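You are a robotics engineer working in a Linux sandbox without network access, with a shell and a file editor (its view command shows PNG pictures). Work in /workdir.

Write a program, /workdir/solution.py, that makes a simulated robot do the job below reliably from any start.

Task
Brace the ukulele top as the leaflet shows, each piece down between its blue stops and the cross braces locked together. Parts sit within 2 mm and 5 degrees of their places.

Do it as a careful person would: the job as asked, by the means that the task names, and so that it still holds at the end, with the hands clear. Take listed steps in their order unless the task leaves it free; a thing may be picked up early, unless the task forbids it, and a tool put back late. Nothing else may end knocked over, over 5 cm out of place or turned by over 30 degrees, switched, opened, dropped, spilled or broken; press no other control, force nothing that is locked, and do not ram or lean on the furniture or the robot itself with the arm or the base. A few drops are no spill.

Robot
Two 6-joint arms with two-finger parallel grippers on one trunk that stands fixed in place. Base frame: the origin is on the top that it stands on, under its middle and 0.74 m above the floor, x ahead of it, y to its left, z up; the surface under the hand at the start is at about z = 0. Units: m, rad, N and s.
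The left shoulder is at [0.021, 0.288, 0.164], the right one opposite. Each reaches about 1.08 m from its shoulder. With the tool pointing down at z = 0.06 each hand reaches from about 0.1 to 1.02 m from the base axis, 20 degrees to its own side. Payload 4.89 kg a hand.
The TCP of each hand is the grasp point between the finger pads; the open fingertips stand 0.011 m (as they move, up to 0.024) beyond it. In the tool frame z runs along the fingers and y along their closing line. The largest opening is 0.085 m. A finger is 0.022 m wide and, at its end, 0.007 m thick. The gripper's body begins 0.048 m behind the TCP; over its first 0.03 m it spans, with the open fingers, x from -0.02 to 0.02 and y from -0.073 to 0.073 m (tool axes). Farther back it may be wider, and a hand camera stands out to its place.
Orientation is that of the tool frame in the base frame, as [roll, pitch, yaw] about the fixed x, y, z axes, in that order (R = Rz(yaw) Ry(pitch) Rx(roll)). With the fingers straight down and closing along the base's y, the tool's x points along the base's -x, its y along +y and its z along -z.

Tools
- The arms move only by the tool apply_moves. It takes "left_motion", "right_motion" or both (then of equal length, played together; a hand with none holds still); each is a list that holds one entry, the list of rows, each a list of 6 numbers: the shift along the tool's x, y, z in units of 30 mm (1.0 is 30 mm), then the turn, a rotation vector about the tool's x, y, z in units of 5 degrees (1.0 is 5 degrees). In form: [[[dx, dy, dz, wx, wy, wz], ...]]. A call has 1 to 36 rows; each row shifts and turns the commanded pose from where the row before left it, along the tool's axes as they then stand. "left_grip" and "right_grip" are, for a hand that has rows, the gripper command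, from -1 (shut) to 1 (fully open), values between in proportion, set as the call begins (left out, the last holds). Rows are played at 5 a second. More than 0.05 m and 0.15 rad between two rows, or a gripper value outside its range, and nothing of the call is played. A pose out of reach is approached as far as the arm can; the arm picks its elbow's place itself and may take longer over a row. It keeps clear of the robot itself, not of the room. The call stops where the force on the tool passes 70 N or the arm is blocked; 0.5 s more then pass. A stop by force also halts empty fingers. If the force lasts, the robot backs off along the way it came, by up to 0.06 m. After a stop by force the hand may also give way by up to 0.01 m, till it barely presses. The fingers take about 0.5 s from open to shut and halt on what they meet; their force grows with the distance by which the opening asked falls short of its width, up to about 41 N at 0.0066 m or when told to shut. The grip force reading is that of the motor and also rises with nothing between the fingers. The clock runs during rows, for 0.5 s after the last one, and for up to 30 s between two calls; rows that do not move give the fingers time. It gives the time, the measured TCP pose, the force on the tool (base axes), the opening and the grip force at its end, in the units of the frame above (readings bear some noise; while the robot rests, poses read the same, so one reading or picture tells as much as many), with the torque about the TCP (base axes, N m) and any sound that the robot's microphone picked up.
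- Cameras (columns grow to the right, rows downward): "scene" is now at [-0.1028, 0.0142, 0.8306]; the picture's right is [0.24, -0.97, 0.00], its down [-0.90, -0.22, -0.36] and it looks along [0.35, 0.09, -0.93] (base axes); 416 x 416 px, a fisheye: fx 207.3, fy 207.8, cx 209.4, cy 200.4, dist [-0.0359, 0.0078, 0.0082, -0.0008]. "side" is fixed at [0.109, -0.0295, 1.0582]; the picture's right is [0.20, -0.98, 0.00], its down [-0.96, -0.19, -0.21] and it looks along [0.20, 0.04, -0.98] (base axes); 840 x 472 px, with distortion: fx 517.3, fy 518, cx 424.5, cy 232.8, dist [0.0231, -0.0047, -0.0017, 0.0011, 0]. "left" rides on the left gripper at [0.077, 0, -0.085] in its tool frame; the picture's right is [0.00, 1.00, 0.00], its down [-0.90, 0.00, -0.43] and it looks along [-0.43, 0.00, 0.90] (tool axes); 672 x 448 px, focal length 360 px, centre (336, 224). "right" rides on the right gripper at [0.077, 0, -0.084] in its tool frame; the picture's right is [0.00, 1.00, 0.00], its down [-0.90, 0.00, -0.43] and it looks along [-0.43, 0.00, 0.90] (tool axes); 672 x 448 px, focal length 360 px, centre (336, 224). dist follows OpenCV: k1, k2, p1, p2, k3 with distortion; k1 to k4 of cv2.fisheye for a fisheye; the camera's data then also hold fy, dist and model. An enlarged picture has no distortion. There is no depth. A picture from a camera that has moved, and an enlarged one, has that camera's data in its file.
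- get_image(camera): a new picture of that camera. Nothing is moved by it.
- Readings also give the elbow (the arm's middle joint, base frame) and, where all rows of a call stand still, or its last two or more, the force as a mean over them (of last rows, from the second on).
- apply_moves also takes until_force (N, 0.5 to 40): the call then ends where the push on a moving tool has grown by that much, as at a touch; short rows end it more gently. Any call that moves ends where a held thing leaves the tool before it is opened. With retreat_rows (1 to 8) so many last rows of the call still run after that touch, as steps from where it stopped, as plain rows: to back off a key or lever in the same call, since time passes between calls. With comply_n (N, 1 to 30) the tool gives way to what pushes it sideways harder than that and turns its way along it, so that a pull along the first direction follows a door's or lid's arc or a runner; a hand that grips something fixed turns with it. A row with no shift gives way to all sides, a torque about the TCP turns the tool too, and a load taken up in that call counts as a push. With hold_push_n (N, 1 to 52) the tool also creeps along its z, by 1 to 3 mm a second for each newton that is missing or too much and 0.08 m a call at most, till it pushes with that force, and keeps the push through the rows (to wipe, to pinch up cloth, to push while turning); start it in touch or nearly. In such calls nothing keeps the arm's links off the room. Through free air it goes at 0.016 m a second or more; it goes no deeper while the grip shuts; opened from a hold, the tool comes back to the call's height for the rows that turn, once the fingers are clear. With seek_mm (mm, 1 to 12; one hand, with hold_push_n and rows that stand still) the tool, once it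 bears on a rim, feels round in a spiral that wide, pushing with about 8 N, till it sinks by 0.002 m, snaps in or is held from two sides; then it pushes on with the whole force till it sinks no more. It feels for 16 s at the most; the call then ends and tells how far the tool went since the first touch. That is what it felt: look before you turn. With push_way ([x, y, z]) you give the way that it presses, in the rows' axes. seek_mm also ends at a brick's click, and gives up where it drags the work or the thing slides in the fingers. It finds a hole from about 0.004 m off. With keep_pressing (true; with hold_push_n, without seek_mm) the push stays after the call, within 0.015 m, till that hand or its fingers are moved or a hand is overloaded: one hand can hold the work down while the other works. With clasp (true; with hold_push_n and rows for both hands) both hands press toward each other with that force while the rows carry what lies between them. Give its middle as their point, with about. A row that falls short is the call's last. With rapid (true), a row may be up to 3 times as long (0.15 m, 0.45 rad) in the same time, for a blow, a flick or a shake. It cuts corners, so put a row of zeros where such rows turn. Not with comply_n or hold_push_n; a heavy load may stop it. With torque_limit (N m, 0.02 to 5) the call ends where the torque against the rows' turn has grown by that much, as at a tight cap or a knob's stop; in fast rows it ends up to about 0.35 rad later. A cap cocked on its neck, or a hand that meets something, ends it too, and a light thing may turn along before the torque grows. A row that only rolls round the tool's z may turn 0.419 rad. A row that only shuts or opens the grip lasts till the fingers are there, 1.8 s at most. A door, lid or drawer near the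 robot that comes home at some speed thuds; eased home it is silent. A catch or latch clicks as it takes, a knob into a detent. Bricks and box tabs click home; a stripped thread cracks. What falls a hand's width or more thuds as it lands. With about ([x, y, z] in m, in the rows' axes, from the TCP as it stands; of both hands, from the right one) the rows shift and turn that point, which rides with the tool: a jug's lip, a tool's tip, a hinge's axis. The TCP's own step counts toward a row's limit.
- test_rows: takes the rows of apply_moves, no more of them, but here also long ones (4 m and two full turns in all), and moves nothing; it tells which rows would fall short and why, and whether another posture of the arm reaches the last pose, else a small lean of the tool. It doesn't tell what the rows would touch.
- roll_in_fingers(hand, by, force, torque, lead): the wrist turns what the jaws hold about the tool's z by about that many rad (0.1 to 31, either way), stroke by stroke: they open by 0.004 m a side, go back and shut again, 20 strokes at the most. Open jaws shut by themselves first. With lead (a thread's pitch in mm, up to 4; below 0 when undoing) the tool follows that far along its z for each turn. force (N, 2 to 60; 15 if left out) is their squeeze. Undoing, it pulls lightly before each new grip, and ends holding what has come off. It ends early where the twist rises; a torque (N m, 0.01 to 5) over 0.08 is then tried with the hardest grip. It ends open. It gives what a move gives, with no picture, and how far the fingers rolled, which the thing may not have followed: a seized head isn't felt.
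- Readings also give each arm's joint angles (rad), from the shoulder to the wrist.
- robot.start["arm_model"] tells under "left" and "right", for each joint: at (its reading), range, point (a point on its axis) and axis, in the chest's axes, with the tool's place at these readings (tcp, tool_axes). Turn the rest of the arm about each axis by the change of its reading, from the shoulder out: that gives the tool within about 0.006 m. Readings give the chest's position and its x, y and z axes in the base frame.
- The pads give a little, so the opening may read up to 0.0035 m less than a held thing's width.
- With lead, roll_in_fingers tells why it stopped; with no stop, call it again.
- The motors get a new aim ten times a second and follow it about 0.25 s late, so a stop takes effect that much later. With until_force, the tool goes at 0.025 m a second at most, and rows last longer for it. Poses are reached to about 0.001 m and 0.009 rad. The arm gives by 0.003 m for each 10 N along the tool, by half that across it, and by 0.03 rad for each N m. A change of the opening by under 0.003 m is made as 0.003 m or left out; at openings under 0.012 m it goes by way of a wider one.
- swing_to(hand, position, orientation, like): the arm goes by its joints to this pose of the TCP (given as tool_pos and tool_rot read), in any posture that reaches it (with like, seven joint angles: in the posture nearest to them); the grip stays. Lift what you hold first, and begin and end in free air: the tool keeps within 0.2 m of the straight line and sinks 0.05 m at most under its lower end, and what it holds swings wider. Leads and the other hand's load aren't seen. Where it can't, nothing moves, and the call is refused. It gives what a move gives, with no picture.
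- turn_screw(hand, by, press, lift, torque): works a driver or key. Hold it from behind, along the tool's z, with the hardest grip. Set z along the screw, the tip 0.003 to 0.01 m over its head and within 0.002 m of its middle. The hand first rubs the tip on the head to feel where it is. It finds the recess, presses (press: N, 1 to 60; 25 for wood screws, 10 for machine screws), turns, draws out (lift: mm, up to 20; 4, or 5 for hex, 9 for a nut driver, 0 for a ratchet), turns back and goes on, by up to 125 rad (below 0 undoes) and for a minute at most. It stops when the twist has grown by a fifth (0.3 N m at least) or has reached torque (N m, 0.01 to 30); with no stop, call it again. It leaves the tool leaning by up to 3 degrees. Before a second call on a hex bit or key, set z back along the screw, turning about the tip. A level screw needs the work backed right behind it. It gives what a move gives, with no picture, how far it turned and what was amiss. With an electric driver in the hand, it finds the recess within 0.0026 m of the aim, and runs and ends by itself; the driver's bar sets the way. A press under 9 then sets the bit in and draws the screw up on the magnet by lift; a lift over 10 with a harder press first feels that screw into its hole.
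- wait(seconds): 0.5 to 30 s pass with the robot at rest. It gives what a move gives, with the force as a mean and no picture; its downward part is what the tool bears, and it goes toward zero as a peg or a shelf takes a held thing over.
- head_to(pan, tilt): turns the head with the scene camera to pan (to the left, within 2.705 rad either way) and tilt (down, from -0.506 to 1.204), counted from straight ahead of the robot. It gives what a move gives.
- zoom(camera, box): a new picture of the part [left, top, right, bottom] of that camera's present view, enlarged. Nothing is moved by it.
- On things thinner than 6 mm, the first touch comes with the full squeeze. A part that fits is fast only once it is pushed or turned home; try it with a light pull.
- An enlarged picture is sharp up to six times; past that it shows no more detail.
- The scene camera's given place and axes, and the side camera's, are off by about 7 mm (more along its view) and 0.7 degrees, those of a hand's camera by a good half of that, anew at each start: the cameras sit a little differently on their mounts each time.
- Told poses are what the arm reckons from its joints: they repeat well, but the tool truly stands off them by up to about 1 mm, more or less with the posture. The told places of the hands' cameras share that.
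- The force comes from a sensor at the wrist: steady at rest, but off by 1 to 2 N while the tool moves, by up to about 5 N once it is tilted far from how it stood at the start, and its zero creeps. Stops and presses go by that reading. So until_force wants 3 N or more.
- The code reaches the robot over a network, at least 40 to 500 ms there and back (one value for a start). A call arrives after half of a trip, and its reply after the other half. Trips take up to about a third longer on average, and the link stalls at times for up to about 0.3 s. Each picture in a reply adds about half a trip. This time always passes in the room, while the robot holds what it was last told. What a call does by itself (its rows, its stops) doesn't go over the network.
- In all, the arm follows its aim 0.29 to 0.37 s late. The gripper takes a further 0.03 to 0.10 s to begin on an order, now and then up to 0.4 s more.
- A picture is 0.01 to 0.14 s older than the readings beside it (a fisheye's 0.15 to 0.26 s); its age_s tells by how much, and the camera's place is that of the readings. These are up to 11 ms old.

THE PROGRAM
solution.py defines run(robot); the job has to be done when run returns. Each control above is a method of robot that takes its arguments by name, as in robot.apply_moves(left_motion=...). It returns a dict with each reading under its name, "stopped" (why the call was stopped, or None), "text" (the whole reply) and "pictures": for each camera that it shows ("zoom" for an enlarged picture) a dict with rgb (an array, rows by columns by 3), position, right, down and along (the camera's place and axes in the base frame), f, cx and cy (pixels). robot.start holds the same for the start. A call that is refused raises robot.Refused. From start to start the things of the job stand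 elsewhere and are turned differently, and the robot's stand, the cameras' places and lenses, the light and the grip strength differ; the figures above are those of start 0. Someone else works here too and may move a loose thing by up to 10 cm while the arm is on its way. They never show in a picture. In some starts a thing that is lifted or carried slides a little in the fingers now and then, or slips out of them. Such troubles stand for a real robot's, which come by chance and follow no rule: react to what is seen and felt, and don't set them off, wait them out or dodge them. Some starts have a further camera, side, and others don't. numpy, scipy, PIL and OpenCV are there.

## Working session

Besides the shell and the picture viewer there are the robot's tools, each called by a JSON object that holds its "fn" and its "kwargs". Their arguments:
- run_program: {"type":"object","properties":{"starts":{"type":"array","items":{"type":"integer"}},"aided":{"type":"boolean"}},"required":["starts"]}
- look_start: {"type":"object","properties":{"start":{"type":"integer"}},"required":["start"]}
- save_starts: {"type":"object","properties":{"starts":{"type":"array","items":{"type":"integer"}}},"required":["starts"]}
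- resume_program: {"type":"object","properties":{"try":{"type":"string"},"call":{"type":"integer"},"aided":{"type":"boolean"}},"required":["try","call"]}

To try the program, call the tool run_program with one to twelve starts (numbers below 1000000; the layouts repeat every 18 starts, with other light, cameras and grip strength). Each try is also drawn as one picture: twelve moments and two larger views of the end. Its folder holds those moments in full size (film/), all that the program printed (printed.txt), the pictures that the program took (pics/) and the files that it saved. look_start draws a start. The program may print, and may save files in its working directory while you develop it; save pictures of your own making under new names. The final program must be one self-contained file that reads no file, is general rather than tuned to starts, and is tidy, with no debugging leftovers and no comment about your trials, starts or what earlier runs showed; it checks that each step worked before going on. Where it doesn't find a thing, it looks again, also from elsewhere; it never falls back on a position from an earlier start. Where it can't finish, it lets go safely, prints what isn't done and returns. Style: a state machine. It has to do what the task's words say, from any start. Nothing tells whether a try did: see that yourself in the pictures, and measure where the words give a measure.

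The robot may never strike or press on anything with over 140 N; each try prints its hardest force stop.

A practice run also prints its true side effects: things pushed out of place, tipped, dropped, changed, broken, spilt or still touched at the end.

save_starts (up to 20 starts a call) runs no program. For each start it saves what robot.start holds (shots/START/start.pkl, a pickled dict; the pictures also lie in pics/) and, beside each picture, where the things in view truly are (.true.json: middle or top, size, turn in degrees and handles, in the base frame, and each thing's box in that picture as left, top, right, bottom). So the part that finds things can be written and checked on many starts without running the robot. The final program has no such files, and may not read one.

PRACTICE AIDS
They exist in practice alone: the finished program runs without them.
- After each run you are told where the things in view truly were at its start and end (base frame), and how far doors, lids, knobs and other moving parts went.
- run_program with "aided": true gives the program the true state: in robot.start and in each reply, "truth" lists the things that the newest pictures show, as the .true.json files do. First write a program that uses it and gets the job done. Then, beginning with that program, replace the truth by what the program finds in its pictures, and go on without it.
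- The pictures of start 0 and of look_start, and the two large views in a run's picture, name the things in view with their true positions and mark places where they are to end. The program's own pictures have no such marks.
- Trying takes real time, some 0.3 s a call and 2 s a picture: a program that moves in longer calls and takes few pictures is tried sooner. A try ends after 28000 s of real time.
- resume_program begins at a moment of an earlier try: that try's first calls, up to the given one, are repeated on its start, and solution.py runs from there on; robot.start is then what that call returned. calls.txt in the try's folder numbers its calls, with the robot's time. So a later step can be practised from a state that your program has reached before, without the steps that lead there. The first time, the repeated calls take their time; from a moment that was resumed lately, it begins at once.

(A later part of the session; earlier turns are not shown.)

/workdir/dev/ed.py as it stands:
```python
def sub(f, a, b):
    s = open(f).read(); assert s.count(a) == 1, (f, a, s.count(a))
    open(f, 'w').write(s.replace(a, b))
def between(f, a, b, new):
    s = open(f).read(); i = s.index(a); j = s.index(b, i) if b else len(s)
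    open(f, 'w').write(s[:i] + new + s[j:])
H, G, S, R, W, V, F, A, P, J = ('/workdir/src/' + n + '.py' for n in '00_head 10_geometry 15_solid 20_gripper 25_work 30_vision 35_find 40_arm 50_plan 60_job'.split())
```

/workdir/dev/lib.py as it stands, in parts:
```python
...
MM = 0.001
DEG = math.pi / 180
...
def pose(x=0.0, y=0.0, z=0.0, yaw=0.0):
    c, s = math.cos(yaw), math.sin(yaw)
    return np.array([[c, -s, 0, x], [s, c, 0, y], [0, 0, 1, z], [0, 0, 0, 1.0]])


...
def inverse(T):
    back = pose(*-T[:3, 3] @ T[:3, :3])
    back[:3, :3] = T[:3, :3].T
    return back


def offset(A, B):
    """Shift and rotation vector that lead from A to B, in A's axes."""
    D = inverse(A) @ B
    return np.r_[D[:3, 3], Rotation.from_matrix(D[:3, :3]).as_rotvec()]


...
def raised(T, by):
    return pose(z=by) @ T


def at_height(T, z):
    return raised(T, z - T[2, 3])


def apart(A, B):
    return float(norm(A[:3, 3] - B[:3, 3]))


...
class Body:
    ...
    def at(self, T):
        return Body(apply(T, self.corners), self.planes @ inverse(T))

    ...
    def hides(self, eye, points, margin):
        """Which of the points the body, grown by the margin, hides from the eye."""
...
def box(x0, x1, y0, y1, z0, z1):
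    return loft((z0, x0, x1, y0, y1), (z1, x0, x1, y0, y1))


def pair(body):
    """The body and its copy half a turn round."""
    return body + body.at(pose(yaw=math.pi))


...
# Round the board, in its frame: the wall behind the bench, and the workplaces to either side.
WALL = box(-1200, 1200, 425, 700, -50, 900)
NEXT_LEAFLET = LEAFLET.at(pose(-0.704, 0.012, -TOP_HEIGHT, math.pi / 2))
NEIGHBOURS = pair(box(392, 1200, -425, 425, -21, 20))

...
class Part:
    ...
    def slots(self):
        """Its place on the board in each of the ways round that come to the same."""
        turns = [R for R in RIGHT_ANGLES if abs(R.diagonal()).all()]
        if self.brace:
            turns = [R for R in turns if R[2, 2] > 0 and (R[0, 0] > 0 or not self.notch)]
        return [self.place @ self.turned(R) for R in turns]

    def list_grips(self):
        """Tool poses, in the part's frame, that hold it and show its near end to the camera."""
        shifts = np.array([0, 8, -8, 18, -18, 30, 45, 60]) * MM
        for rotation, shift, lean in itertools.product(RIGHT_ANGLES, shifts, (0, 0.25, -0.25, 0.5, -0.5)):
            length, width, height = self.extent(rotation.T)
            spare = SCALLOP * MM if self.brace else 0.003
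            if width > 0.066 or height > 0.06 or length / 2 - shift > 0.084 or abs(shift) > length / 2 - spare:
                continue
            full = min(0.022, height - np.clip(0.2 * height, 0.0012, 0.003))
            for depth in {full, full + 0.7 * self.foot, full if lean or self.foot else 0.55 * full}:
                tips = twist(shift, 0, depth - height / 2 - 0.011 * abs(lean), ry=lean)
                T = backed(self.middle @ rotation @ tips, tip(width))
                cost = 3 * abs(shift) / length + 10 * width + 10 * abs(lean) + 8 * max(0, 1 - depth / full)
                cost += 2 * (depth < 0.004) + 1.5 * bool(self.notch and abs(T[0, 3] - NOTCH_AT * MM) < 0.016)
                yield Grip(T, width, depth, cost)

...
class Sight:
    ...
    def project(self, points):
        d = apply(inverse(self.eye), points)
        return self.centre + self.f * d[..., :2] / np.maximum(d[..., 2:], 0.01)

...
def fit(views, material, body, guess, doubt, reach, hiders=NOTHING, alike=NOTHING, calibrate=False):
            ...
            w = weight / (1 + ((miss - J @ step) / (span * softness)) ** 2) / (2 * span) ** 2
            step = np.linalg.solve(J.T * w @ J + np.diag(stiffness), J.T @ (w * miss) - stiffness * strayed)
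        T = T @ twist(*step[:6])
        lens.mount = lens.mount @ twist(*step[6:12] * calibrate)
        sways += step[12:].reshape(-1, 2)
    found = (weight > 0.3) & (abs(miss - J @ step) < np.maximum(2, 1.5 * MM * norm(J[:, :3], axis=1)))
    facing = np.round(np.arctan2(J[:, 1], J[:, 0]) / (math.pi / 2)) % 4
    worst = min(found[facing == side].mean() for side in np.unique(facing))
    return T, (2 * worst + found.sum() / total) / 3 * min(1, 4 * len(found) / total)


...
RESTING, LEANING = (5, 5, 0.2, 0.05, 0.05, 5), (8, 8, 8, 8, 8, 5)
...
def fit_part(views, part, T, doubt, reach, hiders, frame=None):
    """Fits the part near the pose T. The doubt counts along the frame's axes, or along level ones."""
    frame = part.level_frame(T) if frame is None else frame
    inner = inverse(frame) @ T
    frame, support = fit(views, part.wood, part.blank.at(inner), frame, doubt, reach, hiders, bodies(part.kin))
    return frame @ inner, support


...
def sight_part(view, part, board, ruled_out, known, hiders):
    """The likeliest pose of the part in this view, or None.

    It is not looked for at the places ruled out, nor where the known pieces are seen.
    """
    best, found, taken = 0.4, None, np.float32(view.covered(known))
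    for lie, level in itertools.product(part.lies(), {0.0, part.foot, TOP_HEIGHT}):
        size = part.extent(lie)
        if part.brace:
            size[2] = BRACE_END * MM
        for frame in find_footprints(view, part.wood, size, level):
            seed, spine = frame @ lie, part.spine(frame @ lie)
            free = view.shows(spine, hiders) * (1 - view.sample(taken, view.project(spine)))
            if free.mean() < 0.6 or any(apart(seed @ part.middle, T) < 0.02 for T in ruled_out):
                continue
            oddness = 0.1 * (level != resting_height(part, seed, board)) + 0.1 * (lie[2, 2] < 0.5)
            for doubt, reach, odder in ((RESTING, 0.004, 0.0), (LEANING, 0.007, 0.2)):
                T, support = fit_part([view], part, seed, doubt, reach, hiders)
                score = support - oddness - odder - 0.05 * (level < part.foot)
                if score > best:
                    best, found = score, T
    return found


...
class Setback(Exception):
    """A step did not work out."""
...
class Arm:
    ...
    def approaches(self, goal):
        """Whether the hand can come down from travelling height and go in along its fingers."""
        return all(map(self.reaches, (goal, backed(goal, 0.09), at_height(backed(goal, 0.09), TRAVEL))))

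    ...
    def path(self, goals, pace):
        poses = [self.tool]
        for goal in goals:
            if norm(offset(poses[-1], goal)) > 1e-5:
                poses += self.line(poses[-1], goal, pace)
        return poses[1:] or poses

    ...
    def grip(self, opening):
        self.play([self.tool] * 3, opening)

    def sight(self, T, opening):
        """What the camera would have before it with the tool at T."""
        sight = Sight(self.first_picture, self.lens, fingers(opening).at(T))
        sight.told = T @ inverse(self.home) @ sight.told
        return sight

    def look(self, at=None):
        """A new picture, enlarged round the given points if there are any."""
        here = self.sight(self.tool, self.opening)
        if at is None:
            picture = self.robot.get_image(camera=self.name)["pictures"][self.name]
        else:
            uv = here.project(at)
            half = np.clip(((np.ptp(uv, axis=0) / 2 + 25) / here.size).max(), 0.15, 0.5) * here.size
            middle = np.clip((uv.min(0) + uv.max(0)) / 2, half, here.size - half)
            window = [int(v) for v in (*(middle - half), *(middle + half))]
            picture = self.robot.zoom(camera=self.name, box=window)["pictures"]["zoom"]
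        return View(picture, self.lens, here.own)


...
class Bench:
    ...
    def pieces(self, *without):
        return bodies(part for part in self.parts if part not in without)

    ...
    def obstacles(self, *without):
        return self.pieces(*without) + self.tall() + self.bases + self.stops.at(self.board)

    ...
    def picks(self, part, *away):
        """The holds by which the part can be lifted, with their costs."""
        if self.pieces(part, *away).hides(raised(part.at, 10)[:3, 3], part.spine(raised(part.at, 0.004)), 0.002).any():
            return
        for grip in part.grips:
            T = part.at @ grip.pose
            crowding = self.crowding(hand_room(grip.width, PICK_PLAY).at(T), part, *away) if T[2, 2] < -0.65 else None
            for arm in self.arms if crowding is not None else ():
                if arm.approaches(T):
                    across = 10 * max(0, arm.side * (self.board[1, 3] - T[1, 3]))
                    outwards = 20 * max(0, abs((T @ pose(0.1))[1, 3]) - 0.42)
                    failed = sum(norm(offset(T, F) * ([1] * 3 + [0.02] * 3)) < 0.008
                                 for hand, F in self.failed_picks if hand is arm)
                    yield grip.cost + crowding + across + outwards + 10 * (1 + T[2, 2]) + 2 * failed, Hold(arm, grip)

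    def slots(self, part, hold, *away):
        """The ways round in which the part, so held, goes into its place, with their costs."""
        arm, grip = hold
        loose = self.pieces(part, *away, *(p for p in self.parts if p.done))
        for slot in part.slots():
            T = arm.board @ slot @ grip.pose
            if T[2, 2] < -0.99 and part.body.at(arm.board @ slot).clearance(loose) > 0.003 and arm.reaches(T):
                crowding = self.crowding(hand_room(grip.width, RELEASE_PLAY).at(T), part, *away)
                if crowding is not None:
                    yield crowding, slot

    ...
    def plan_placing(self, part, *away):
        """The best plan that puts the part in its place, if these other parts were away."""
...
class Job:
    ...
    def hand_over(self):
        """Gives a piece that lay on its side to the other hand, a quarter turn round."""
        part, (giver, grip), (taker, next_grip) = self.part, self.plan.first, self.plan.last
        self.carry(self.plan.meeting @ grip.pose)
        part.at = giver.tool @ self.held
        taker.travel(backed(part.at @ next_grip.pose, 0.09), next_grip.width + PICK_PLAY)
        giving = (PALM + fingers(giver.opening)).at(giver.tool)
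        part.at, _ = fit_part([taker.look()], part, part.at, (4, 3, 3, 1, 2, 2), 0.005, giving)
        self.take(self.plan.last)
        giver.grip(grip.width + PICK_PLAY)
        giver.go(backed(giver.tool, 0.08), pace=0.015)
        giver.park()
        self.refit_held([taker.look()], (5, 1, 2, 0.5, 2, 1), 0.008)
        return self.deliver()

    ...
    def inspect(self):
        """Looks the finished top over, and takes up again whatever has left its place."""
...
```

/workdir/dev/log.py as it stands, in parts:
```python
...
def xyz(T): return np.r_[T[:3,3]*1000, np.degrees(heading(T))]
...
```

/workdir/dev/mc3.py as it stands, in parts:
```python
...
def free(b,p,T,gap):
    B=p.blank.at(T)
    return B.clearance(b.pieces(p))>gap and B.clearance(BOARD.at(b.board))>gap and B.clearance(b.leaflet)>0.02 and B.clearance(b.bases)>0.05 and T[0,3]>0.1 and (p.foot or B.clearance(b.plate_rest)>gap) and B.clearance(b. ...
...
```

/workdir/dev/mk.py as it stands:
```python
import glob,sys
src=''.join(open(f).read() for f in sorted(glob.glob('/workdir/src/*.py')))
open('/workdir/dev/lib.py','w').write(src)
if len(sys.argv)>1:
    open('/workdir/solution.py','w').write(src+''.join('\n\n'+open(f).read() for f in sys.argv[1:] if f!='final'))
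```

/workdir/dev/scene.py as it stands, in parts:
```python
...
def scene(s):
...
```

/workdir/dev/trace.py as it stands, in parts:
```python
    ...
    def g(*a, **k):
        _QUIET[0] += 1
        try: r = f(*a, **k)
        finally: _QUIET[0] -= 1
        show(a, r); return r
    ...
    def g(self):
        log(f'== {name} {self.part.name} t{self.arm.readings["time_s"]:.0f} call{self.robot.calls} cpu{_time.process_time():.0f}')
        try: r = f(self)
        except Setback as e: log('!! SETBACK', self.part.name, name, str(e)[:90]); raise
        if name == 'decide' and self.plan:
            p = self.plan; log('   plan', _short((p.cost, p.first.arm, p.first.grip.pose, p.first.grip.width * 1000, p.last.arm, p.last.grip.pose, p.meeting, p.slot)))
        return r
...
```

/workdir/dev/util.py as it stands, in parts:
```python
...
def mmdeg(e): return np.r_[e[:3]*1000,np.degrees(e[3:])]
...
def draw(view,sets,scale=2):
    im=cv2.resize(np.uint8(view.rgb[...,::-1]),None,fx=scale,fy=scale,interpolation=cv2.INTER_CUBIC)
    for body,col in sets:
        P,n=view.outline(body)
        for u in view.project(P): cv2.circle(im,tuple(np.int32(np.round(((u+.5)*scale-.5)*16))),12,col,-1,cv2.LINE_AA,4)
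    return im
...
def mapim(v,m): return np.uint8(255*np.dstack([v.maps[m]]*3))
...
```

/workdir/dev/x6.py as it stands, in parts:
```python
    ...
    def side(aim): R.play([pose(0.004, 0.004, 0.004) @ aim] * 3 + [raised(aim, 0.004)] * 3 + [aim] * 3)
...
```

View /workdir/view/pl.png

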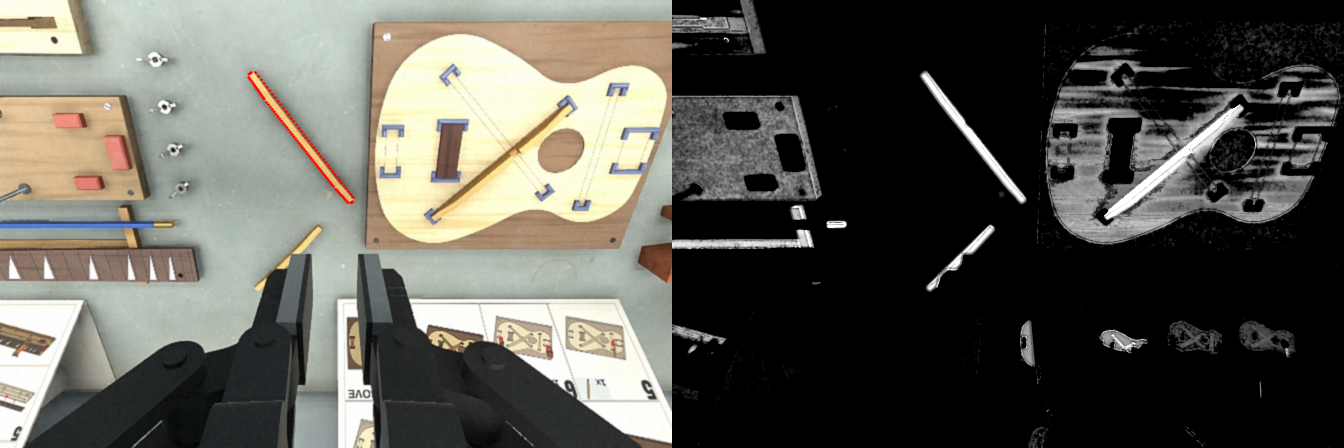

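```bash
cd /workdir; cat > /tmp/e.py <<'E'
import sys; sys.path.insert(0,'/workdir/dev')
from ed import *
sub(A,'''    def look(self, at=None):''','''    def oversees(self, part, grip):
        """Whether the near end of the part, held by this grip, is well inside the camera's picture."""
        points = part.blank.at(pose(0.006) @ inverse(grip.pose)).points
        return self.sight(pose(), grip.width).project(points)[:, 1].min() > 0

    def look(self, at=None):''')
sub(P,'if arm.approaches(T):','if arm.oversees(part, grip) and arm.approaches(T):')
sub(P,'''        for slot in part.slots():
            T = arm.board''','''        for slot in part.slots() if arm.oversees(part, grip) else ():
            T = arm.board''')
sub(W,'shifts = np.array([0, 8, -8, 18, -18, 30, 45, 60]) * MM','shifts = np.array([0, 8, -8, 18, -18, 23, 30, 45, 60]) * MM')
sub(W,'''that hold it and show its near end to the camera."""''','''that hold it not too far from the end on the camera's side."""''')
sub(F,'''    It is not looked for at the places ruled out, nor where the known pieces are seen.
''','''    It is not looked for at the places ruled out, where the known pieces are seen, or well
    inside another workplace.
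''')
sub(F,'''            if free.mean() < 0.6 or any(apart(seed @ part.middle, T) < 0.02 for T in ruled_out):
                continue
''','''            foreign = NEIGHBOURS.at(at_height(board, level)).hides(raised(frame, 1)[:3, 3], frame[:3, 3], 0.0)
            if foreign or free.mean() < 0.6 or any(apart(seed @ part.middle, T) < 0.02 for T in ruled_out):
                continue
''')
sub(F,'''            foreign = NEIGHBOURS.at(at_height(board, level)).hides(raised(frame, 1)[:3, 3], frame[:3, 3], 0.0)
''','''            foreign = abs(offset(board, frame)[0]) > WORKPLACE * MM + 0.1
''')
sub(F,'((RESTING, 0.004, 0.0), (LEANING, 0.007, 0.2))','((RESTING, 0.006, 0.0), (LEANING, 0.007, 0.2))')
sub(W,'''WALL = box(''','''WORKPLACE = 392         # millimetres from the crossing to where the next workplace begins
WALL = box(''')
sub(W,'NEIGHBOURS = pair(box(392, 1200','NEIGHBOURS = pair(box(WORKPLACE, 1200')
sub(J,'''        part.at, _ = fit_part([taker.look()], part, part.at, (4, 3, 3, 1, 2, 2), 0.005, giving)
''','''        part.at, support = fit_part([taker.look()], part, part.at, (4, 3, 3, 1, 2, 2), 0.005, giving)
        if support < 0.2:
            raise Setback("it has turned in the fingers")
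''')
E
python3 /tmp/e.py; python3 dev/mk.py; cat > dev/t18.py <<'E'
from scene import *
import lib,glob
job=scene(11); b=job.bench; p=b.parts[2]
v=V('030_start119',28); b.board=v.board
for q in b.parts[:2]: q.at=b.board@q.place; q.done=True
p.at=None
for r in (.004,.006,.008): print(r,fit_part([v],p,pose(.363,-.178,0,37*DEG),RESTING,r,b.obstacles())[1])
print(xyz(sight_part(v,p,b.board,[],b.pieces(),b.obstacles())))
for s in range(18):
    job=scene(s); b=job.bench; out=f'{s}'
    for a in job.arms: a.lens.mount=V('030_start119',27).lens.mount
    for p in job.parts[:4]:
        if p.brace:
            pl=b.plan_placing(p); a,g=pl.first; out+=f' | {p.name[:3]} {a.name[0]} {pl.cost:.1f} x{g.pose[0,3]*1000:.0f}'
        p.at=b.board@p.place; p.done=True
    print(out)
E
python3 dev/t18.py; grep -h -A4 '== hand_over' runs/0{25,28,29,30}*/log.txt | grep ' fit ' | awk '{printf "%s ", $NF}'
```

```text
0.004 0.5061728395061729
0.006 0.525925925925926
0.008 0.48641975308641977
[ 361.72 -181.3    -0.72   36.59]
0 | low r 2.9 x60 | upp r 3.0 x60 | str r 0.6 x0
1 | low r 0.9 x-45 | upp r 1.7 x23 | str r 0.6 x0
2 | low r 0.8 x-45 | upp r 1.6 x23 | str r 0.6 x0
3 | low r 0.9 x-45 | upp r 1.4 x23 | str r 0.7 x0
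4 | low r 0.9 x-45 | upp r 1.7 x23 | str r 0.5 x0
5 | low r 0.9 x-45 | upp r 3.0 x60 | str r 0.6 x0
6 | low r 0.9 x-45 | upp r 3.0 x60 | str r 0.7 x0
7 | low r 1.2 x-45 | upp r 4.4 x23 | str r 0.6 x0
8 | low r 0.9 x-45 | upp r 1.6 x23 | str r 0.7 x0
9 | low r 0.9 x-45 | upp r 1.6 x23 | str r 0.5 x0
10 | low r 0.9 x-45 | upp r 1.6 x23 | str r 0.5 x0
11 | low r 2.9 x23 | upp l 4.1 x-45 | str r 0.5 x0
12 | low r 1.4 x-45 | upp r 1.7 x23 | str r 0.6 x0
13 | low r 0.9 x-45 | upp l 4.7 x23 | str r 0.5 x0
14 | low r 1.6 x23 | upp r 1.7 x23 | str r 0.7 x0
15 | low r 0.9 x-45 | upp r 1.7 x23 | str r 0.6 x0
16 | low r 0.9 x-45 | upp l 4.6 x23 | str r 0.7 x0
17 | low r 1.3 x-45 | upp r 2.7 x60 | str r 0.6 x0
1.00 1.00 0.50 0.83 0.00 1.00 0.87 0.81 1.00 1.00 0.94 0.84 0.83 0.94 1.00 0.77 0.83 0.94 0.78 0.29 0.96 0.90 0.88 0.00 0.27 1.00 0.73 1.00 0.93 0.98 0.91 0.96 1.00 0.92 0.28 0.12 1.00 1.00 
```

```bash
cd /workdir; cat > dev/t18.py <<'E'
from scene import *
import lib,inspect
src=inspect.getsource(lib.fit).replace('    return T, (2 * worst','    INFO[:]=[(int(side),int((facing == side).sum()),round(found[facing == side].mean(),2), (miss-J@step)[facing==side].round(1) if (facing==side).sum()<9 else "", weight[facing==side].round(1) if (facing==side).sum()<9 else "") for side in np.unique(facing)]\n    return T, (2 * worst')
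lib.INFO=[]; exec(src,lib.__dict__)
job=scene(11); b=job.bench; p=b.parts[2]
v=V('030_start119',28); b.board=v.board
for q in b.parts[:2]: q.at=b.board@q.place; q.done=True
p.at=None
T,s=fit_part([v],p,pose(.363,-.178,0,37*DEG),RESTING,.006,b.obstacles()); print(xyz(T),s,*lib.INFO,sep='\n')
im=draw(v,[(p.blank.at(T),(0,0,255))],6); cv2.imwrite('view/pl.png',np.hstack([im[350:650,1400:1700],im[1000:1300,1950:2250]]))
print(xyz(pose(*v.board[:3,3])), mmdeg(offset(pose(),v.lens.mount)))
E
python3 dev/t18.py
```

```text
[ 359.83 -178.74   -0.01   36.56]
0.525925925925926
(0, 3, np.float64(1.0), array([-0.2, -0. ,  0. ]), array([1., 1., 1.], dtype=float32))
(1, 40, np.float64(0.4), '', '')
(2, 3, np.float64(1.0), array([-0. ,  0. ,  0.1]), array([1., 1., 1.], dtype=float32))
(3, 62, np.float64(1.0), '', '')
[367.95  66.89  20.77   0.  ] [0.46 4.68 2.9  0.   0.04 0.1 ]
```

View /workdir/view/pl.png

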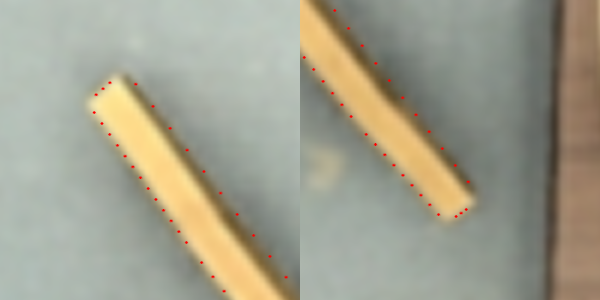

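```bash
cd /workdir; awk 'length>120{print FILENAME":"FNR": "length}' src/*.py; python3 dev/mk.py dev/log.py dev/trace.py; rm -rf runs/019*
```

```text
(no output)
```

{"fn": "run_program", "kwargs": {"starts": [126,127,128,129,130,131,132,133,134]}}

```text
start 126: the simulator could not run this start; take another

start 127: the program ran to its end; ended at 610 s after 261 calls; force stops 0; side effects: none; picture: runs/031_start127/film.png
truly, at the start (base frame, m): lower cross brace middle [0.379, -0.112, 0.008], turned 5.0 degrees; upper cross brace middle [0.332, -0.168, 0.008], turned 10.0 degrees; straight brace middle [0.535, -0.162, 0.008], turned 98.0 degrees; bridge plate middle [0.353, 0.387, 0.012], turned -73.0 degrees; ukulele neck block middle [0.602, 0.281, 0.026], turned -23.0 degrees; ukulele end block middle [0.533, 0.339, 0.029], turned -110.0 degrees; leaflet middle [0.684, 0.02, 0.133], turned -86.0 degrees; bridge plate rest middle [0.353, 0.387, 0.005], turned -73.0 degrees; wing nut middle [0.418, -0.29, 0.009], turned -54.0 degrees; wing nut middle [0.368, -0.29, 0.009], turned -66.0 degrees; wing nut middle [0.318, -0.29, 0.009], turned -78.0 degrees
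truly, at the end (base frame, m): lower cross brace middle [0.385, 0.1, 0.029], turned -45.0 degrees; upper cross brace middle [0.352, 0.099, 0.029], turned -135.0 degrees; straight brace middle [0.368, 0.218, 0.028], turned -180.0 degrees; bridge plate middle [0.368, 0.042, 0.023], turned 180.0 degrees; ukulele neck block middle [0.368, 0.26, 0.047], turned 0.0 degrees; ukulele end block middle [0.368, -0.026, 0.05], turned -180.0 degrees; truss rod middle [0.465, -0.52, 0.017], turned -90.0 degrees; drilled fretboard middle [0.528, -0.52, 0.015], turned -90.0 degrees; fretboard rest middle [0.503, -0.52, 0.006], turned -90.0 degrees; bridge plate rest middle [0.353, 0.387, 0.005], turned -73.0 degrees; leaflet middle [0.692, -0.68, 0.133], turned -90.0 degrees; scrap tray middle [0.253, 0.57, 0.015], turned -90.0 degrees; wing nut middle [0.418, -0.29, 0.009], turned -54.0 degrees; wing nut middle [0.368, -0.29, 0.009], turned -66.0 degrees; leaflet middle [0.447, 0.82, 0.133], turned -90.0 degrees; wing nut middle [0.318, -0.29, 0.009], turned -78.0 degrees
The top is braced.

start 128: the program ran to its end; ended at 881 s after 422 calls; force stops 0; side effects: none; picture: runs/031_start128/film.png
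truly, at the start (base frame, m): lower cross brace middle [0.202, -0.083, 0.008], turned -17.0 degrees; upper cross brace middle [0.256, -0.165, 0.008], turned -17.0 degrees; straight brace middle [0.383, -0.142, 0.008], turned -81.0 degrees; bridge plate middle [0.38, 0.383, 0.012], turned -108.0 degrees; ukulele neck block middle [0.262, 0.446, 0.026], turned 69.0 degrees; ukulele end block middle [0.499, 0.358, 0.029], turned -129.0 degrees; leaflet middle [0.601, 0.089, 0.133], turned -93.0 degrees; bridge plate rest middle [0.38, 0.383, 0.005], turned -108.0 degrees; wing nut middle [0.368, -0.29, 0.009], turned -54.0 degrees; wing nut middle [0.318, -0.29, 0.009], turned -66.0 degrees; wing nut middle [0.268, -0.29, 0.009], turned -78.0 degrees; leaflet middle [0.397, 0.82, 0.133], turned -90.0 degrees
truly, at the end (base frame, m): 
upper cross brace, seat: it does not go down between its stops
neck block, set_aside: stopped in row 12 (left hand): the held thing left the tool; the commanded pose is now the measured one
neck block, seat: stopped in row 15 (right hand): the held thing left the tool; the commanded pose is now the measured one
The top is braced.

start 129: the program ran to its end; ended at 695 s after 310 calls; force stops 0; side effects: none; picture: runs/031_start129/film.png
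truly, at the start (base frame, m): lower cross brace middle [0.39, -0.148, 0.008], turned -6.0 degrees; upper cross brace middle [0.334, -0.24, 0.008], turned -159.0 degrees; straight brace middle [0.485, -0.249, 0.008], turned -86.0 degrees; bridge plate middle [0.373, 0.319, 0.012], turned -78.0 degrees; ukulele neck block middle [0.304, 0.305, 0.026], turned -58.0 degrees; ukulele end block middle [0.458, 0.312, 0.029], turned -102.0 degrees; wing nut middle [0.418, -0.34, 0.009], turned -54.0 degrees; leaflet middle [0.665, 0.026, 0.133], turned -94.0 degrees; wing nut middle [0.368, -0.34, 0.009], turned -66.0 degrees; drilled fretboard middle [0.528, -0.57, 0.015], turned -90.0 degrees; wing nut middle [0.318, -0.34, 0.009], turned -78.0 degrees; fretboard rest middle [0.503, -0.57, 0.006], turned -90.0 degrees; truss rod middle [0.465, -0.57, 0.017], turned -90.0 degrees; bridge plate rest middle [0.373, 0.319, 0.005], turned -78.0 degrees; wing nut middle [0.268, -0.34, 0.009], turned -90.0 degrees
truly, at the end (base frame, m): lower cross brace middle [0.384, 0.05, 0.029], turned -45.0 degrees; upper cross brace middle [0.351, 0.05, 0.029], turned -135.0 degrees; straight brace middle [0.368, 0.168, 0.028], turned 0.0 degrees; bridge plate middle [0.368, -0.008, 0.023], turned 0.0 degrees; ukulele neck block middle [0.368, 0.21, 0.047], turned 0.0 degrees; ukulele end block middle [0.368, -0.076, 0.05], turned 180.0 degrees; truss rod middle [0.465, -0.57, 0.017], turned -90.0 degrees; drilled fretboard middle [0.528, -0.57, 0.015], turned -90.0 degrees; fretboard rest middle [0.503, -0.57, 0.006], turned -90.0 degrees; leaflet middle [0.447, 0.77, 0.133], turned -90.0 degrees; wing nut middle [0.418, -0.34, 0.009], turned -54.0 degrees; wing nut middle [0.368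, -0.34, 0.009], turned -66.0 degrees; scrap tray middle [0.253, 0.52, 0.015], turned -90.0 degrees; bridge plate rest middle [0.373, 0.319, 0.005], turned -78.0 degrees; wing nut middle [0.318, -0.34, 0.009], turned -78.0 degrees; wing nut middle [0.268, -0.34, 0.009], turned -90.0 degrees
bridge plate, seat: stopped in row 18 (left hand): the held thing left the tool; the commanded pose is now the measured one
straight brace, seat: stopped in row 12 (right hand): the held thing left the tool; the commanded pose is now the measured one
The top is braced.

start 130: the program ran to its end; ended at 776 s after 339 calls; force stops 0; side effects: none; picture: runs/031_start130/film.png
truly, at the start (base frame, m): lower cross brace middle [0.396, -0.147, 0.008], turned 10.0 degrees; upper cross brace middle [0.287, -0.204, 0.008], turned 1.0 degrees; straight brace middle [0.607, -0.201, 0.008], turned -16.0 degrees; bridge plate middle [0.314, 0.307, 0.012], turned -103.0 degrees; ukulele neck block middle [0.226, 0.319, 0.026], turned 18.0 degrees; ukulele end block middle [0.51, 0.319, 0.029], turned -105.0 degrees; leaflet middle [0.672, 0.169, 0.133], turned -96.0 degrees; wing nut middle [0.418, -0.34, 0.009], turned -54.0 degrees; drilled fretboard middle [0.528, -0.57, 0.015], turned -90.0 degrees; bridge plate rest middle [0.314, 0.307, 0.005], turned -103.0 degrees
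truly, at the end (base frame, m): lower cross brace middle [0.385, 0.049, 0.029], turned -45.0 degrees; upper cross brace middle [0.352, 0.049, 0.029], turned -135.0 degrees; straight brace middle [0.368, 0.168, 0.028], turned 0.0 degrees; bridge plate middle [0.368, -0.008, 0.023], turned 180.0 degrees; ukulele neck block middle [0.368, 0.21, 0.047], turned 0.0 degrees; ukulele end block middle [0.368, -0.076, 0.05], turned -180.0 degrees; truss rod middle [0.465, -0.57, 0.017], turned -90.0 degrees; drilled fretboard middle [0.528, -0.57, 0.015], turned -90.0 degrees; fretboard rest middle [0.503, -0.57, 0.006], turned -90.0 degrees; wing nut middle [0.418, -0.34, 0.009], turned -54.0 degrees; leaflet middle [0.447, 0.77, 0.133], turned -90.0 degrees; wing nut middle [0.368, -0.34, 0.009], turned -66.0 degrees; scrap tray middle [0.253, 0.52, 0.015], turned -90.0 degrees; bridge plate rest middle [0.314, 0.307, 0.005], turned -103.0 degrees; leaflet middle [0.692, -0.73, 0.133], turned -90.0 degrees
upper cross brace, check: it is not down
upper cross brace, study: its notch is not plain to see
neck block, pick: the fingers did not shut on it
The top is braced.

start 131: the program ran to its end; ended at 784 s after 372 calls; force stops 0; side effects: none; picture: runs/031_start131/film.png
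truly, at the start (base frame, m): lower cross brace middle [0.315, -0.138, 0.008], turned 3.0 degrees; upper cross brace middle [0.377, -0.242, 0.008], turned -24.0 degrees; straight brace middle [0.538, -0.175, 0.008], turned 57.0 degrees; bridge plate middle [0.389, 0.313, 0.012], turned -74.0 degrees; ukulele neck block middle [0.116, 0.153, 0.026], turned 120.0 degrees; ukulele end block middle [0.441, 0.333, 0.029], turned -87.0 degrees; leaflet middle [0.667, 0.125, 0.133], turned -95.0 degrees; bridge plate rest middle [0.389, 0.313, 0.005], turned -74.0 degrees; wing nut middle [0.418, -0.34, 0.009], turned -54.0 degrees; drilled fretboard middle [0.528, -0.57, 0.015], turned -90.0 degrees; wing nut middle [0.368, -0.34, 0.009], turned -66.0 degrees; fretboard rest middle [0.503, -0.57, 0.006], turned -90.0 degrees; truss rod middle [0.465, -0.57, 0.017], turned -90.0 degrees; wing nut middle [0.318, -0.34, 0.009], turned -78.0 degrees
truly, at the end (base frame, m): lower cross brace middle [0.384, 0.05, 0.029], turned -45.0 degrees; upper cross brace middle [0.352, 0.049, 0.029], turned -135.0 degrees; straight brace middle [0.368, 0.168, 0.028], turned 0.0 degrees; bridge plate middle [0.368, -0.007, 0.023], turned 0.0 degrees; ukulele neck block middle [0.367, 0.21, 0.047], turned -180.0 degrees; ukulele end block middle [0.368, -0.076, 0.05], turned 180.0 degrees; truss rod middle [0.465, -0.57, 0.017], turned -90.0 degrees; drilled fretboard middle [0.528, -0.57, 0.015], turned -90.0 degrees; fretboard rest middle [0.503, -0.57, 0.006], turned -90.0 degrees; leaflet middle [0.446, 0.77, 0.133], turned -90.0 degrees; wing nut middle [0.418, -0.34, 0.009], turned -54.0 degrees; wing nut middle [0.368, -0.34, 0.009], turned -66.0 degrees; scrap tray middle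 [0.253, 0.52, 0.015], turned -90.0 degrees; bridge plate rest middle [0.389, 0.313, 0.005], turned -74.0 degrees; wing nut middle [0.318, -0.34, 0.009], turned -78.0 degrees; leaflet middle [0.692, -0.73, 0.133], turned -90.0 degrees
bridge plate, survey: the stops are not plain to see
lower cross brace, seat: it does not go down between its stops
The top is braced.

start 132: the program ran to its end; ended at 593 s after 254 calls; force stops 0; side effects: none; picture: runs/031_start132/film.png
truly, at the start (base frame, m): lower cross brace middle [0.306, -0.157, 0.008], turned -6.0 degrees; upper cross brace middle [0.395, -0.22, 0.008], turned -16.0 degrees; straight brace middle [0.534, -0.115, 0.008], turned -91.0 degrees; bridge plate middle [0.366, 0.324, 0.012], turned -96.0 degrees; ukulele neck block middle [0.502, 0.29, 0.026], turned 167.0 degrees; ukulele end block middle [0.419, 0.328, 0.029], turned -83.0 degrees; wing nut middle [0.418, -0.34, 0.009], turned -54.0 degrees; wing nut middle [0.368, -0.34, 0.009], turned -66.0 degrees; leaflet middle [0.686, 0.084, 0.133], turned -91.0 degrees; wing nut middle [0.318, -0.34, 0.009], turned -78.0 degrees; wing nut middle [0.268, -0.34, 0.009], turned -90.0 degrees; bridge plate rest middle [0.366, 0.324, 0.005], turned -96.0 degrees
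truly, at the end (base frame, m): lower cross brace middle [0.384, 0.05, 0.029], turned -45.0 degrees; upper cross brace middle [0.352, 0.05, 0.029], turned -135.0 degrees; straight brace middle [0.368, 0.168, 0.028], turned 180.0 degrees; bridge plate middle [0.368, -0.008, 0.023], turned 180.0 degrees; ukulele neck block middle [0.368, 0.21, 0.047], turned 180.0 degrees; ukulele end block middle [0.368, -0.076, 0.05], turned 180.0 degrees; truss rod middle [0.465, -0.57, 0.017], turned -90.0 degrees; drilled fretboard middle [0.528, -0.57, 0.015], turned -90.0 degrees; fretboard rest middle [0.503, -0.57, 0.006], turned -90.0 degrees; leaflet middle [0.447, 0.77, 0.133], turned -90.0 degrees; wing nut middle [0.418, -0.34, 0.009], turned -54.0 degrees; wing nut middle [0.368, -0.34, 0.009], turned -66.0 degrees; scrap tray middle [0.253, 0.52, 0.015], turned -90.0 degrees; bridge plate rest middle [0.366, 0.324, 0.005], turned -96.0 degrees; wing nut middle [0.318, -0.34, 0.009], turned -78.0 degrees; wing nut middle [0.268, -0.34, 0.009], turned -90.0 degrees
The top is braced.

start 133: the program ran to its end; ended at 631 s after 259 calls; force stops 0; side effects: none; picture: runs/031_start133/film.png
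truly, at the start (base frame, m): lower cross brace middle [0.357, -0.187, 0.008], turned -7.0 degrees; upper cross brace middle [0.348, -0.252, 0.008], turned -2.0 degrees; straight brace middle [0.6, -0.268, 0.008], turned 120.0 degrees; bridge plate middle [0.313, 0.297, 0.012], turned -68.0 degrees; ukulele neck block middle [0.247, 0.249, 0.026], turned -58.0 degrees; ukulele end block middle [0.424, 0.253, 0.029], turned -97.0 degrees; leaflet middle [0.66, 0.028, 0.133], turned -96.0 degrees; wing nut middle [0.418, -0.39, 0.009], turned -54.0 degrees; wing nut middle [0.368, -0.39, 0.009], turned -66.0 degrees; bridge plate rest middle [0.313, 0.297, 0.005], turned -68.0 degrees; wing nut middle [0.318, -0.39, 0.009], turned -78.0 degrees; wing nut middle [0.268, -0.39, 0.009], turned -90.0 degrees; drilled fretboard middle [0.528, -0.62, 0.015], turned -90.0 degrees
truly, at the end (base frame, m): lower cross brace middle [0.384, -0.001, 0.029], turned -45.0 degrees; upper cross brace middle [0.352, -0.001, 0.029], turned -135.0 degrees; straight brace middle [0.368, 0.118, 0.028], turned -180.0 degrees; bridge plate middle [0.368, -0.058, 0.023], turned 0.0 degrees; ukulele neck block middle [0.368, 0.16, 0.047], turned 0.0 degrees; ukulele end block middle [0.368, -0.126, 0.05], turned 180.0 degrees; leaflet middle [0.447, 0.72, 0.133], turned -90.0 degrees; truss rod middle [0.465, -0.62, 0.017], turned -90.0 degrees; wing nut middle [0.418, -0.39, 0.009], turned -54.0 degrees; drilled fretboard middle [0.528, -0.62, 0.015], turned -90.0 degrees; wing nut middle [0.368, -0.39, 0.009], turned -66.0 degrees; fretboard rest middle [0.503, -0.62, 0.006], turned -90.0 degrees; wing nut middle [0.318, -0.39, 0.009], turned -78.0 degrees; scrap tray middle [0.253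, 0.47, 0.015], turned -90.0 degrees; wing nut middle [0.268, -0.39, 0.009], turned -90.0 degrees; bridge plate rest middle [0.313, 0.297, 0.005], turned -68.0 degrees
straight brace, pick: the fingers did not shut on it
The top is braced.

start 134: the program ran to its end; ended at 703 s after 288 calls; force stops 0; side effects: none; picture: runs/031_start134/film.png
truly, at the start (base frame, m): lower cross brace middle [0.336, -0.205, 0.008], turned 10.0 degrees; upper cross brace middle [0.381, -0.306, 0.008], turned -18.0 degrees; straight brace middle [0.535, -0.133, 0.008], turned -87.0 degrees; bridge plate middle [0.371, 0.251, 0.012], turned -80.0 degrees; ukulele neck block middle [0.212, 0.248, 0.026], turned 115.0 degrees; ukulele end block middle [0.507, 0.272, 0.029], turned -71.0 degrees; leaflet middle [0.677, 0.091, 0.133], turned -86.0 degrees; bridge plate rest middle [0.371, 0.251, 0.005], turned -80.0 degrees; wing nut middle [0.418, -0.39, 0.009], turned -54.0 degrees; wing nut middle [0.368, -0.39, 0.009], turned -66.0 degrees; wing nut middle [0.318, -0.39, 0.009], turned -78.0 degrees
truly, at the end (base frame, m): lower cross brace middle [0.384, 0.0, 0.029], turned -45.0 degrees; upper cross brace middle [0.351, 0.0, 0.029], turned -135.0 degrees; straight brace middle [0.368, 0.118, 0.028], turned 0.0 degrees; bridge plate middle [0.368, -0.058, 0.023], turned 0.0 degrees; ukulele neck block middle [0.368, 0.16, 0.047], turned -1.0 degrees; ukulele end block middle [0.368, -0.126, 0.05], turned 0.0 degrees; leaflet middle [0.447, 0.72, 0.133], turned -90.0 degrees; truss rod middle [0.465, -0.62, 0.017], turned -90.0 degrees; wing nut middle [0.418, -0.39, 0.009], turned -54.0 degrees; drilled fretboard middle [0.528, -0.62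, 0.015], turned -90.0 degrees; wing nut middle [0.368, -0.39, 0.009], turned -66.0 degrees; fretboard rest middle [0.503, -0.62, 0.006], turned -90.0 degrees; wing nut middle [0.318, -0.39, 0.009], turned -78.0 degrees; scrap tray middle [0.253, 0.47, 0.015], turned -90.0 degrees; wing nut middle [0.268, -0.39, 0.009], turned -90.0 degrees; crank thumb nut middle [0.146, 0.66, 0.106], turned -90.0 degrees
neck block, pick: the fingers did not shut on it
The top is braced.
```

```bash
cd /workdir; ls runs/031_start126 2>&1 | head -3; grep 'FORCE ' runs/031*/log.txt; for s in 128 130 131; do echo "--- $s"; grep -E '^!!|touch (upper|lower)|pushed (upper|lower)|plan.*\] *\^0\)|goal|press' runs/031_start$s/log.txt | sed -n '/goal/,$p' | grep -v plan | awk '/goal/{sub(/.*held/,"held"); h=$0; next} /touch/{printf "\n%s %s", h, $0; next} /pushed|press/{printf " |%s",$0; next} {printf "\n%s",$0}' | sed -e 's/ cross brace//g; s/True //g; s/   */ /g' | cut -c1-170 | head -22; echo; done; grep -B14 'SETBACK bridge plate survey' runs/031_start131/log.txt | cut -c1-110
```

```text
ls: cannot access 'runs/031_start126': No such file or directory
--- 128
 | press -0.37
held [1.2 0.6 -1.1 0.1 -0.8 -0.2] touch lower [-0.3 -0.3 0.8] yaw 0.1 | pushed lower [-0.5 -0.8 0.8] yaw -0.0 | press -0.56 | press -0.37
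held [1.8 -0.1 -0.3 -0.2 0.0 -0.1] touch upper [0.1 0.1 11.4] yaw 0.1
held [1.8 -0.4 -0.4 -0.4 -0.0 -0.1] touch upper [-0.6 -0.4 11.2] yaw 0.1
held [1.8 -0.5 -0.6 -0.4 -0.1 -0.0] touch upper [-0.3 -0.5 19.7] yaw 0.0
held [2.0 -0.1 -0.9 -0.5 -0.3 -0.0] touch upper [-0.1 0.5 5.3] yaw -0.1
held [2.2 -0.4 -0.8 -0.6 -0.7 -0.1] touch upper [0.4 0.0 21.0] yaw 0.1
held [2.0 -0.4 -0.6 -0.7 -0.8 -0.0] touch upper [-1.2 0.1 7.7] yaw -0.0
held [2.1 -0.5 -0.6 -0.7 -0.9 -0.0] touch upper [-1.1 0.4 6.8] yaw -0.0
held [2.0 -0.6 -0.5 -0.8 -1.2 -0.1] touch upper [-1.3 0.4 12.7] yaw -0.0
!! SETBACK upper seat it does not go down between its stops
held [1.7 0.3 -0.6 0.0 -0.5 -0.2] touch upper [-0.3 -0.1 8.8] yaw -0.1
held [1.8 -0.1 -0.8 -0.1 -0.9 -0.2] touch upper [-0.7 -0.2 9.4] yaw -0.1
held [1.8 -0.0 -1.0 -0.2 -1.2 -0.1] touch upper [0.1 -0.5 3.7] yaw -0.1 | pushed upper [-0.8 -0.5 1.2] yaw -0.1 | press -0.46 | press -0.26 | press -0.46 | press -0.46 | 
!! SETBACK neck block set_aside stopped in row 12 (left hand): the held thing left the tool; the commanded pose is now the
!! SETBACK neck block seat stopped in row 15 (right hand): the held thing left the tool; the commanded pose is now th | press -0.45

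--- 130
 | press -0.38
held [1.7 0.9 0.4 0.1 0.3 0.2] touch lower [-0.3 0.2 3.2] yaw 0.1 | pushed lower [0.3 -0.3 -1.0] yaw 0.1 | press -0.60 | press -0.79
held [-1.7 -0.4 0.7 0.0 -0.1 0.2] touch upper [-0.7 -0.5 6.4] yaw 0.0
held [-1.4 0.2 3.0 0.1 -0.6 0.0] touch upper [0.1 -0.0 4.1] yaw 0.2 | pushed upper [-0.0 -0.5 2.4] yaw 0.2 | press 6.08
!! SETBACK upper check it is not down
!! SETBACK upper study its notch is not plain to see
held [0.9 -0.1 -1.3 0.1 -0.3 0.2] touch upper [-0.7 -0.0 4.6] yaw 0.4 | pushed upper [-0.3 -0.3 0.2] yaw 0.1 | press -0.72 | press -0.43 | press -0.98 | press -0.92 | pre
!! SETBACK neck block pick the fingers did not shut on it | press -0.73

--- 131
 | press -0.36
held [-0.2 -1.4 -1.8 0.2 1.8 3.4] touch lower [-0.8 0.3 9.9] yaw -0.4 | pushed lower [-0.9 -2.7 9.7] yaw -0.6
held [0.1 -1.9 -2.8 0.5 3.2 5.8] touch lower [-0.1 -1.2 11.0] yaw -1.1 | pushed lower [-0.5 -3.4 10.8] yaw -1.4
held [-0.0 -2.0 -2.5 0.6 3.5 7.5] touch lower [-0.1 0.3 10.8] yaw -0.5 | pushed lower [-0.2 -3.3 10.7] yaw -0.9
held [-0.2 -2.2 -2.4 0.7 4.0 9.9] touch lower [0.5 -1.4 10.9] yaw -1.6 | pushed lower [0.4 -4.1 10.6] yaw -2.2
held [-0.0 -2.4 -2.8 1.0 4.4 10.9] touch lower [0.0 -1.5 11.5] yaw -1.2
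!! SETBACK lower seat it does not go down between its stops
held [0.9 -1.1 -0.5 0.1 0.8 0.0] touch lower [0.2 0.5 0.2] yaw -0.0 | pushed lower [0.2 -0.6 0.3] yaw -0.0 | press -0.83 | press -0.89
held [0.5 -0.1 0.7 -0.0 -0.6 0.0] touch upper [-0.4 0.0 7.1] yaw -0.1
held [1.0 0.1 1.4 -0.2 -1.0 0.1] touch upper [-0.5 0.2 -0.5] yaw -0.1 | pushed upper [-0.8 0.2 -0.7] yaw -0.1 | press -0.90 | press -1.08 | press -0.91 | press -1.15 | pr

== survey bridge plate t0 call0 cpu1
  #2 t4 l [449.7 499.9 359.2 -179.9] e[0.3 -0.1 0.8 -0.0 0.0 -0.1] F[-0.6 -0.8 -0.4] M[1.3 -0.9 -0.1] w85.1 g0
  #4 t9 r [360.0 -190.9 360.2 90.0] e[-0.9 0.0 -0.2 0.2 -0.1 -0.0] F[0.4 0.8 0.2] M[-1.2 0.5 0.0] w85.1 g0 
  #5 pic v001 right
  #7 t12 r [359.3 50.3 361.0 90.0] e[0.3 -0.7 -1.0 -0.0 0.1 -0.0] F[0.2 0.4 0.4] M[-0.6 0.1 0.0] w85.1 g0 
  #8 pic v002 right
  #10 t17 r [341.5 46.8 340.0 -179.9] e[0.2 -0.5 -0.1 -0.0 -0.2 -0.1] F[1.5 -0.2 0.9] M[0.6 2.7 -0.1] w85.1 g0
  #11 pic v003 right
  #13 t24 r [371.9 78.3 200.0 -90.0] e[-1.0 -0.1 0.0 -0.1 -0.0 0.0] F[0.2 0.8 0.5] M[-1.2 0.3 0.1] w85.1 g0 
  #14 pic v004 right
  #15 t29 r [372.3 76.6 120.1 -180.0] e[-0.5 -0.7 -0.1 -0.1 -0.2 -0.0] F[0.4 0.6 0.8] M[-0.8 0.5 0.0] w85.1 g0
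  #16 pic v005 right
    fit stop [6.2 -0.9 -0.0 0.0 0.0 0.4] 0.40
    fit stop [0.4 0.1 -0.0 0.0 -0.0 0.0] 0.24
!! SETBACK bridge plate survey the stops are not plain to see
```

```bash
cd /workdir; grep -A40 'SETBACK bridge plate survey' runs/031_start131/log.txt | grep 'fit\|pic' | head -14 | tr '\n' ' '; echo; grep -A22 -m1 '== pick lower' runs/031_start131/log.txt | grep 'fit\|pic\|goal' | cut -c1-100;  cat > dev/t18.py <<'E'
from scene import *
r='031_start131'; job=scene(5); b=job.bench
n=int(sys.argv[1]); ims=[]
for k,m in ((2,'stop'),(5,'stop'),(n,'spruce')):
    v=V(r,k); ims.append(np.vstack([draw(v,[(b.stops.at(v.board),(0,0,255))] if k<6 else [],1),mapim(v,m)]))
    print(v.lens.tint, mmdeg(offset(pose(),v.lens.mount)))
cv2.imwrite('view/pl.png',cv2.resize(np.hstack(ims),None,fx=.75,fy=.75,interpolation=cv2.INTER_AREA))
E
n=$(grep -A22 -m1 '== seat lower' runs/031_start131/log.txt | grep -m1 -o 'pic v[0-9]*' | tr -dc 0-9); python3 dev/t18.py $((10#$n))
```

```text
  #20 pic v006 right   #23 pic v007 right   #26 pic v008 right   #29 pic v009 right   #31 pic v010 right     fit stop [0.2 -0.3 -0.0 -0.0 -0.0 -0.0] 1.00     fit stop [-0.5 0.6 -0.0 -0.1 -0.0 0.1] 0.99   #36 pic v011 left   #39 pic v012 left   #42 pic v013 left   #44 pic v014 left     fit stop [0.2 0.1 0.0 -0.0 -0.0 -0.1] 1.00     fit stop [-0.1 0.1 0.0 -0.0 -0.0 -0.0] 1.00   #47 pic v015 left 
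== pick lower cross brace t239 call105 cpu44
  #109 pic v029 right
    fit spruce [2.5 0.8 -0.1 0.0 0.0 0.1] 1.00
  #113 pic v030 right
    fit spruce [0.4 -0.9 0.1 -0.0 -0.0 -0.1] 1.00
  #116 pic v031 right
    fit spruce [-0.3 -0.7 -1.0 0.1 0.7 3.8] 1.00
  #117 pic v032 right
  #118 pic v033 right
    fit spruce [0.1 0.1 -1.1 0.1 1.1 -0.3] 1.00
    fit stop [-0.1 -0.4 0.2 0.0 0.0 0.0] 1.00
   goal [352.1 81.8 46.6 138.4]^180 held [-0.2 -1.4 -1.8 0.2 1.8 3.4]
[-0.04  0.09] [-6.52  7.81 -0.79 -0.61  0.14  0.05]
[-0.04  0.09] [-6.52  7.81 -0.79 -0.61  0.14  0.05]
[-0.04  0.09] [-6.52  7.81 -0.79 -0.61  0.14  0.05]
```

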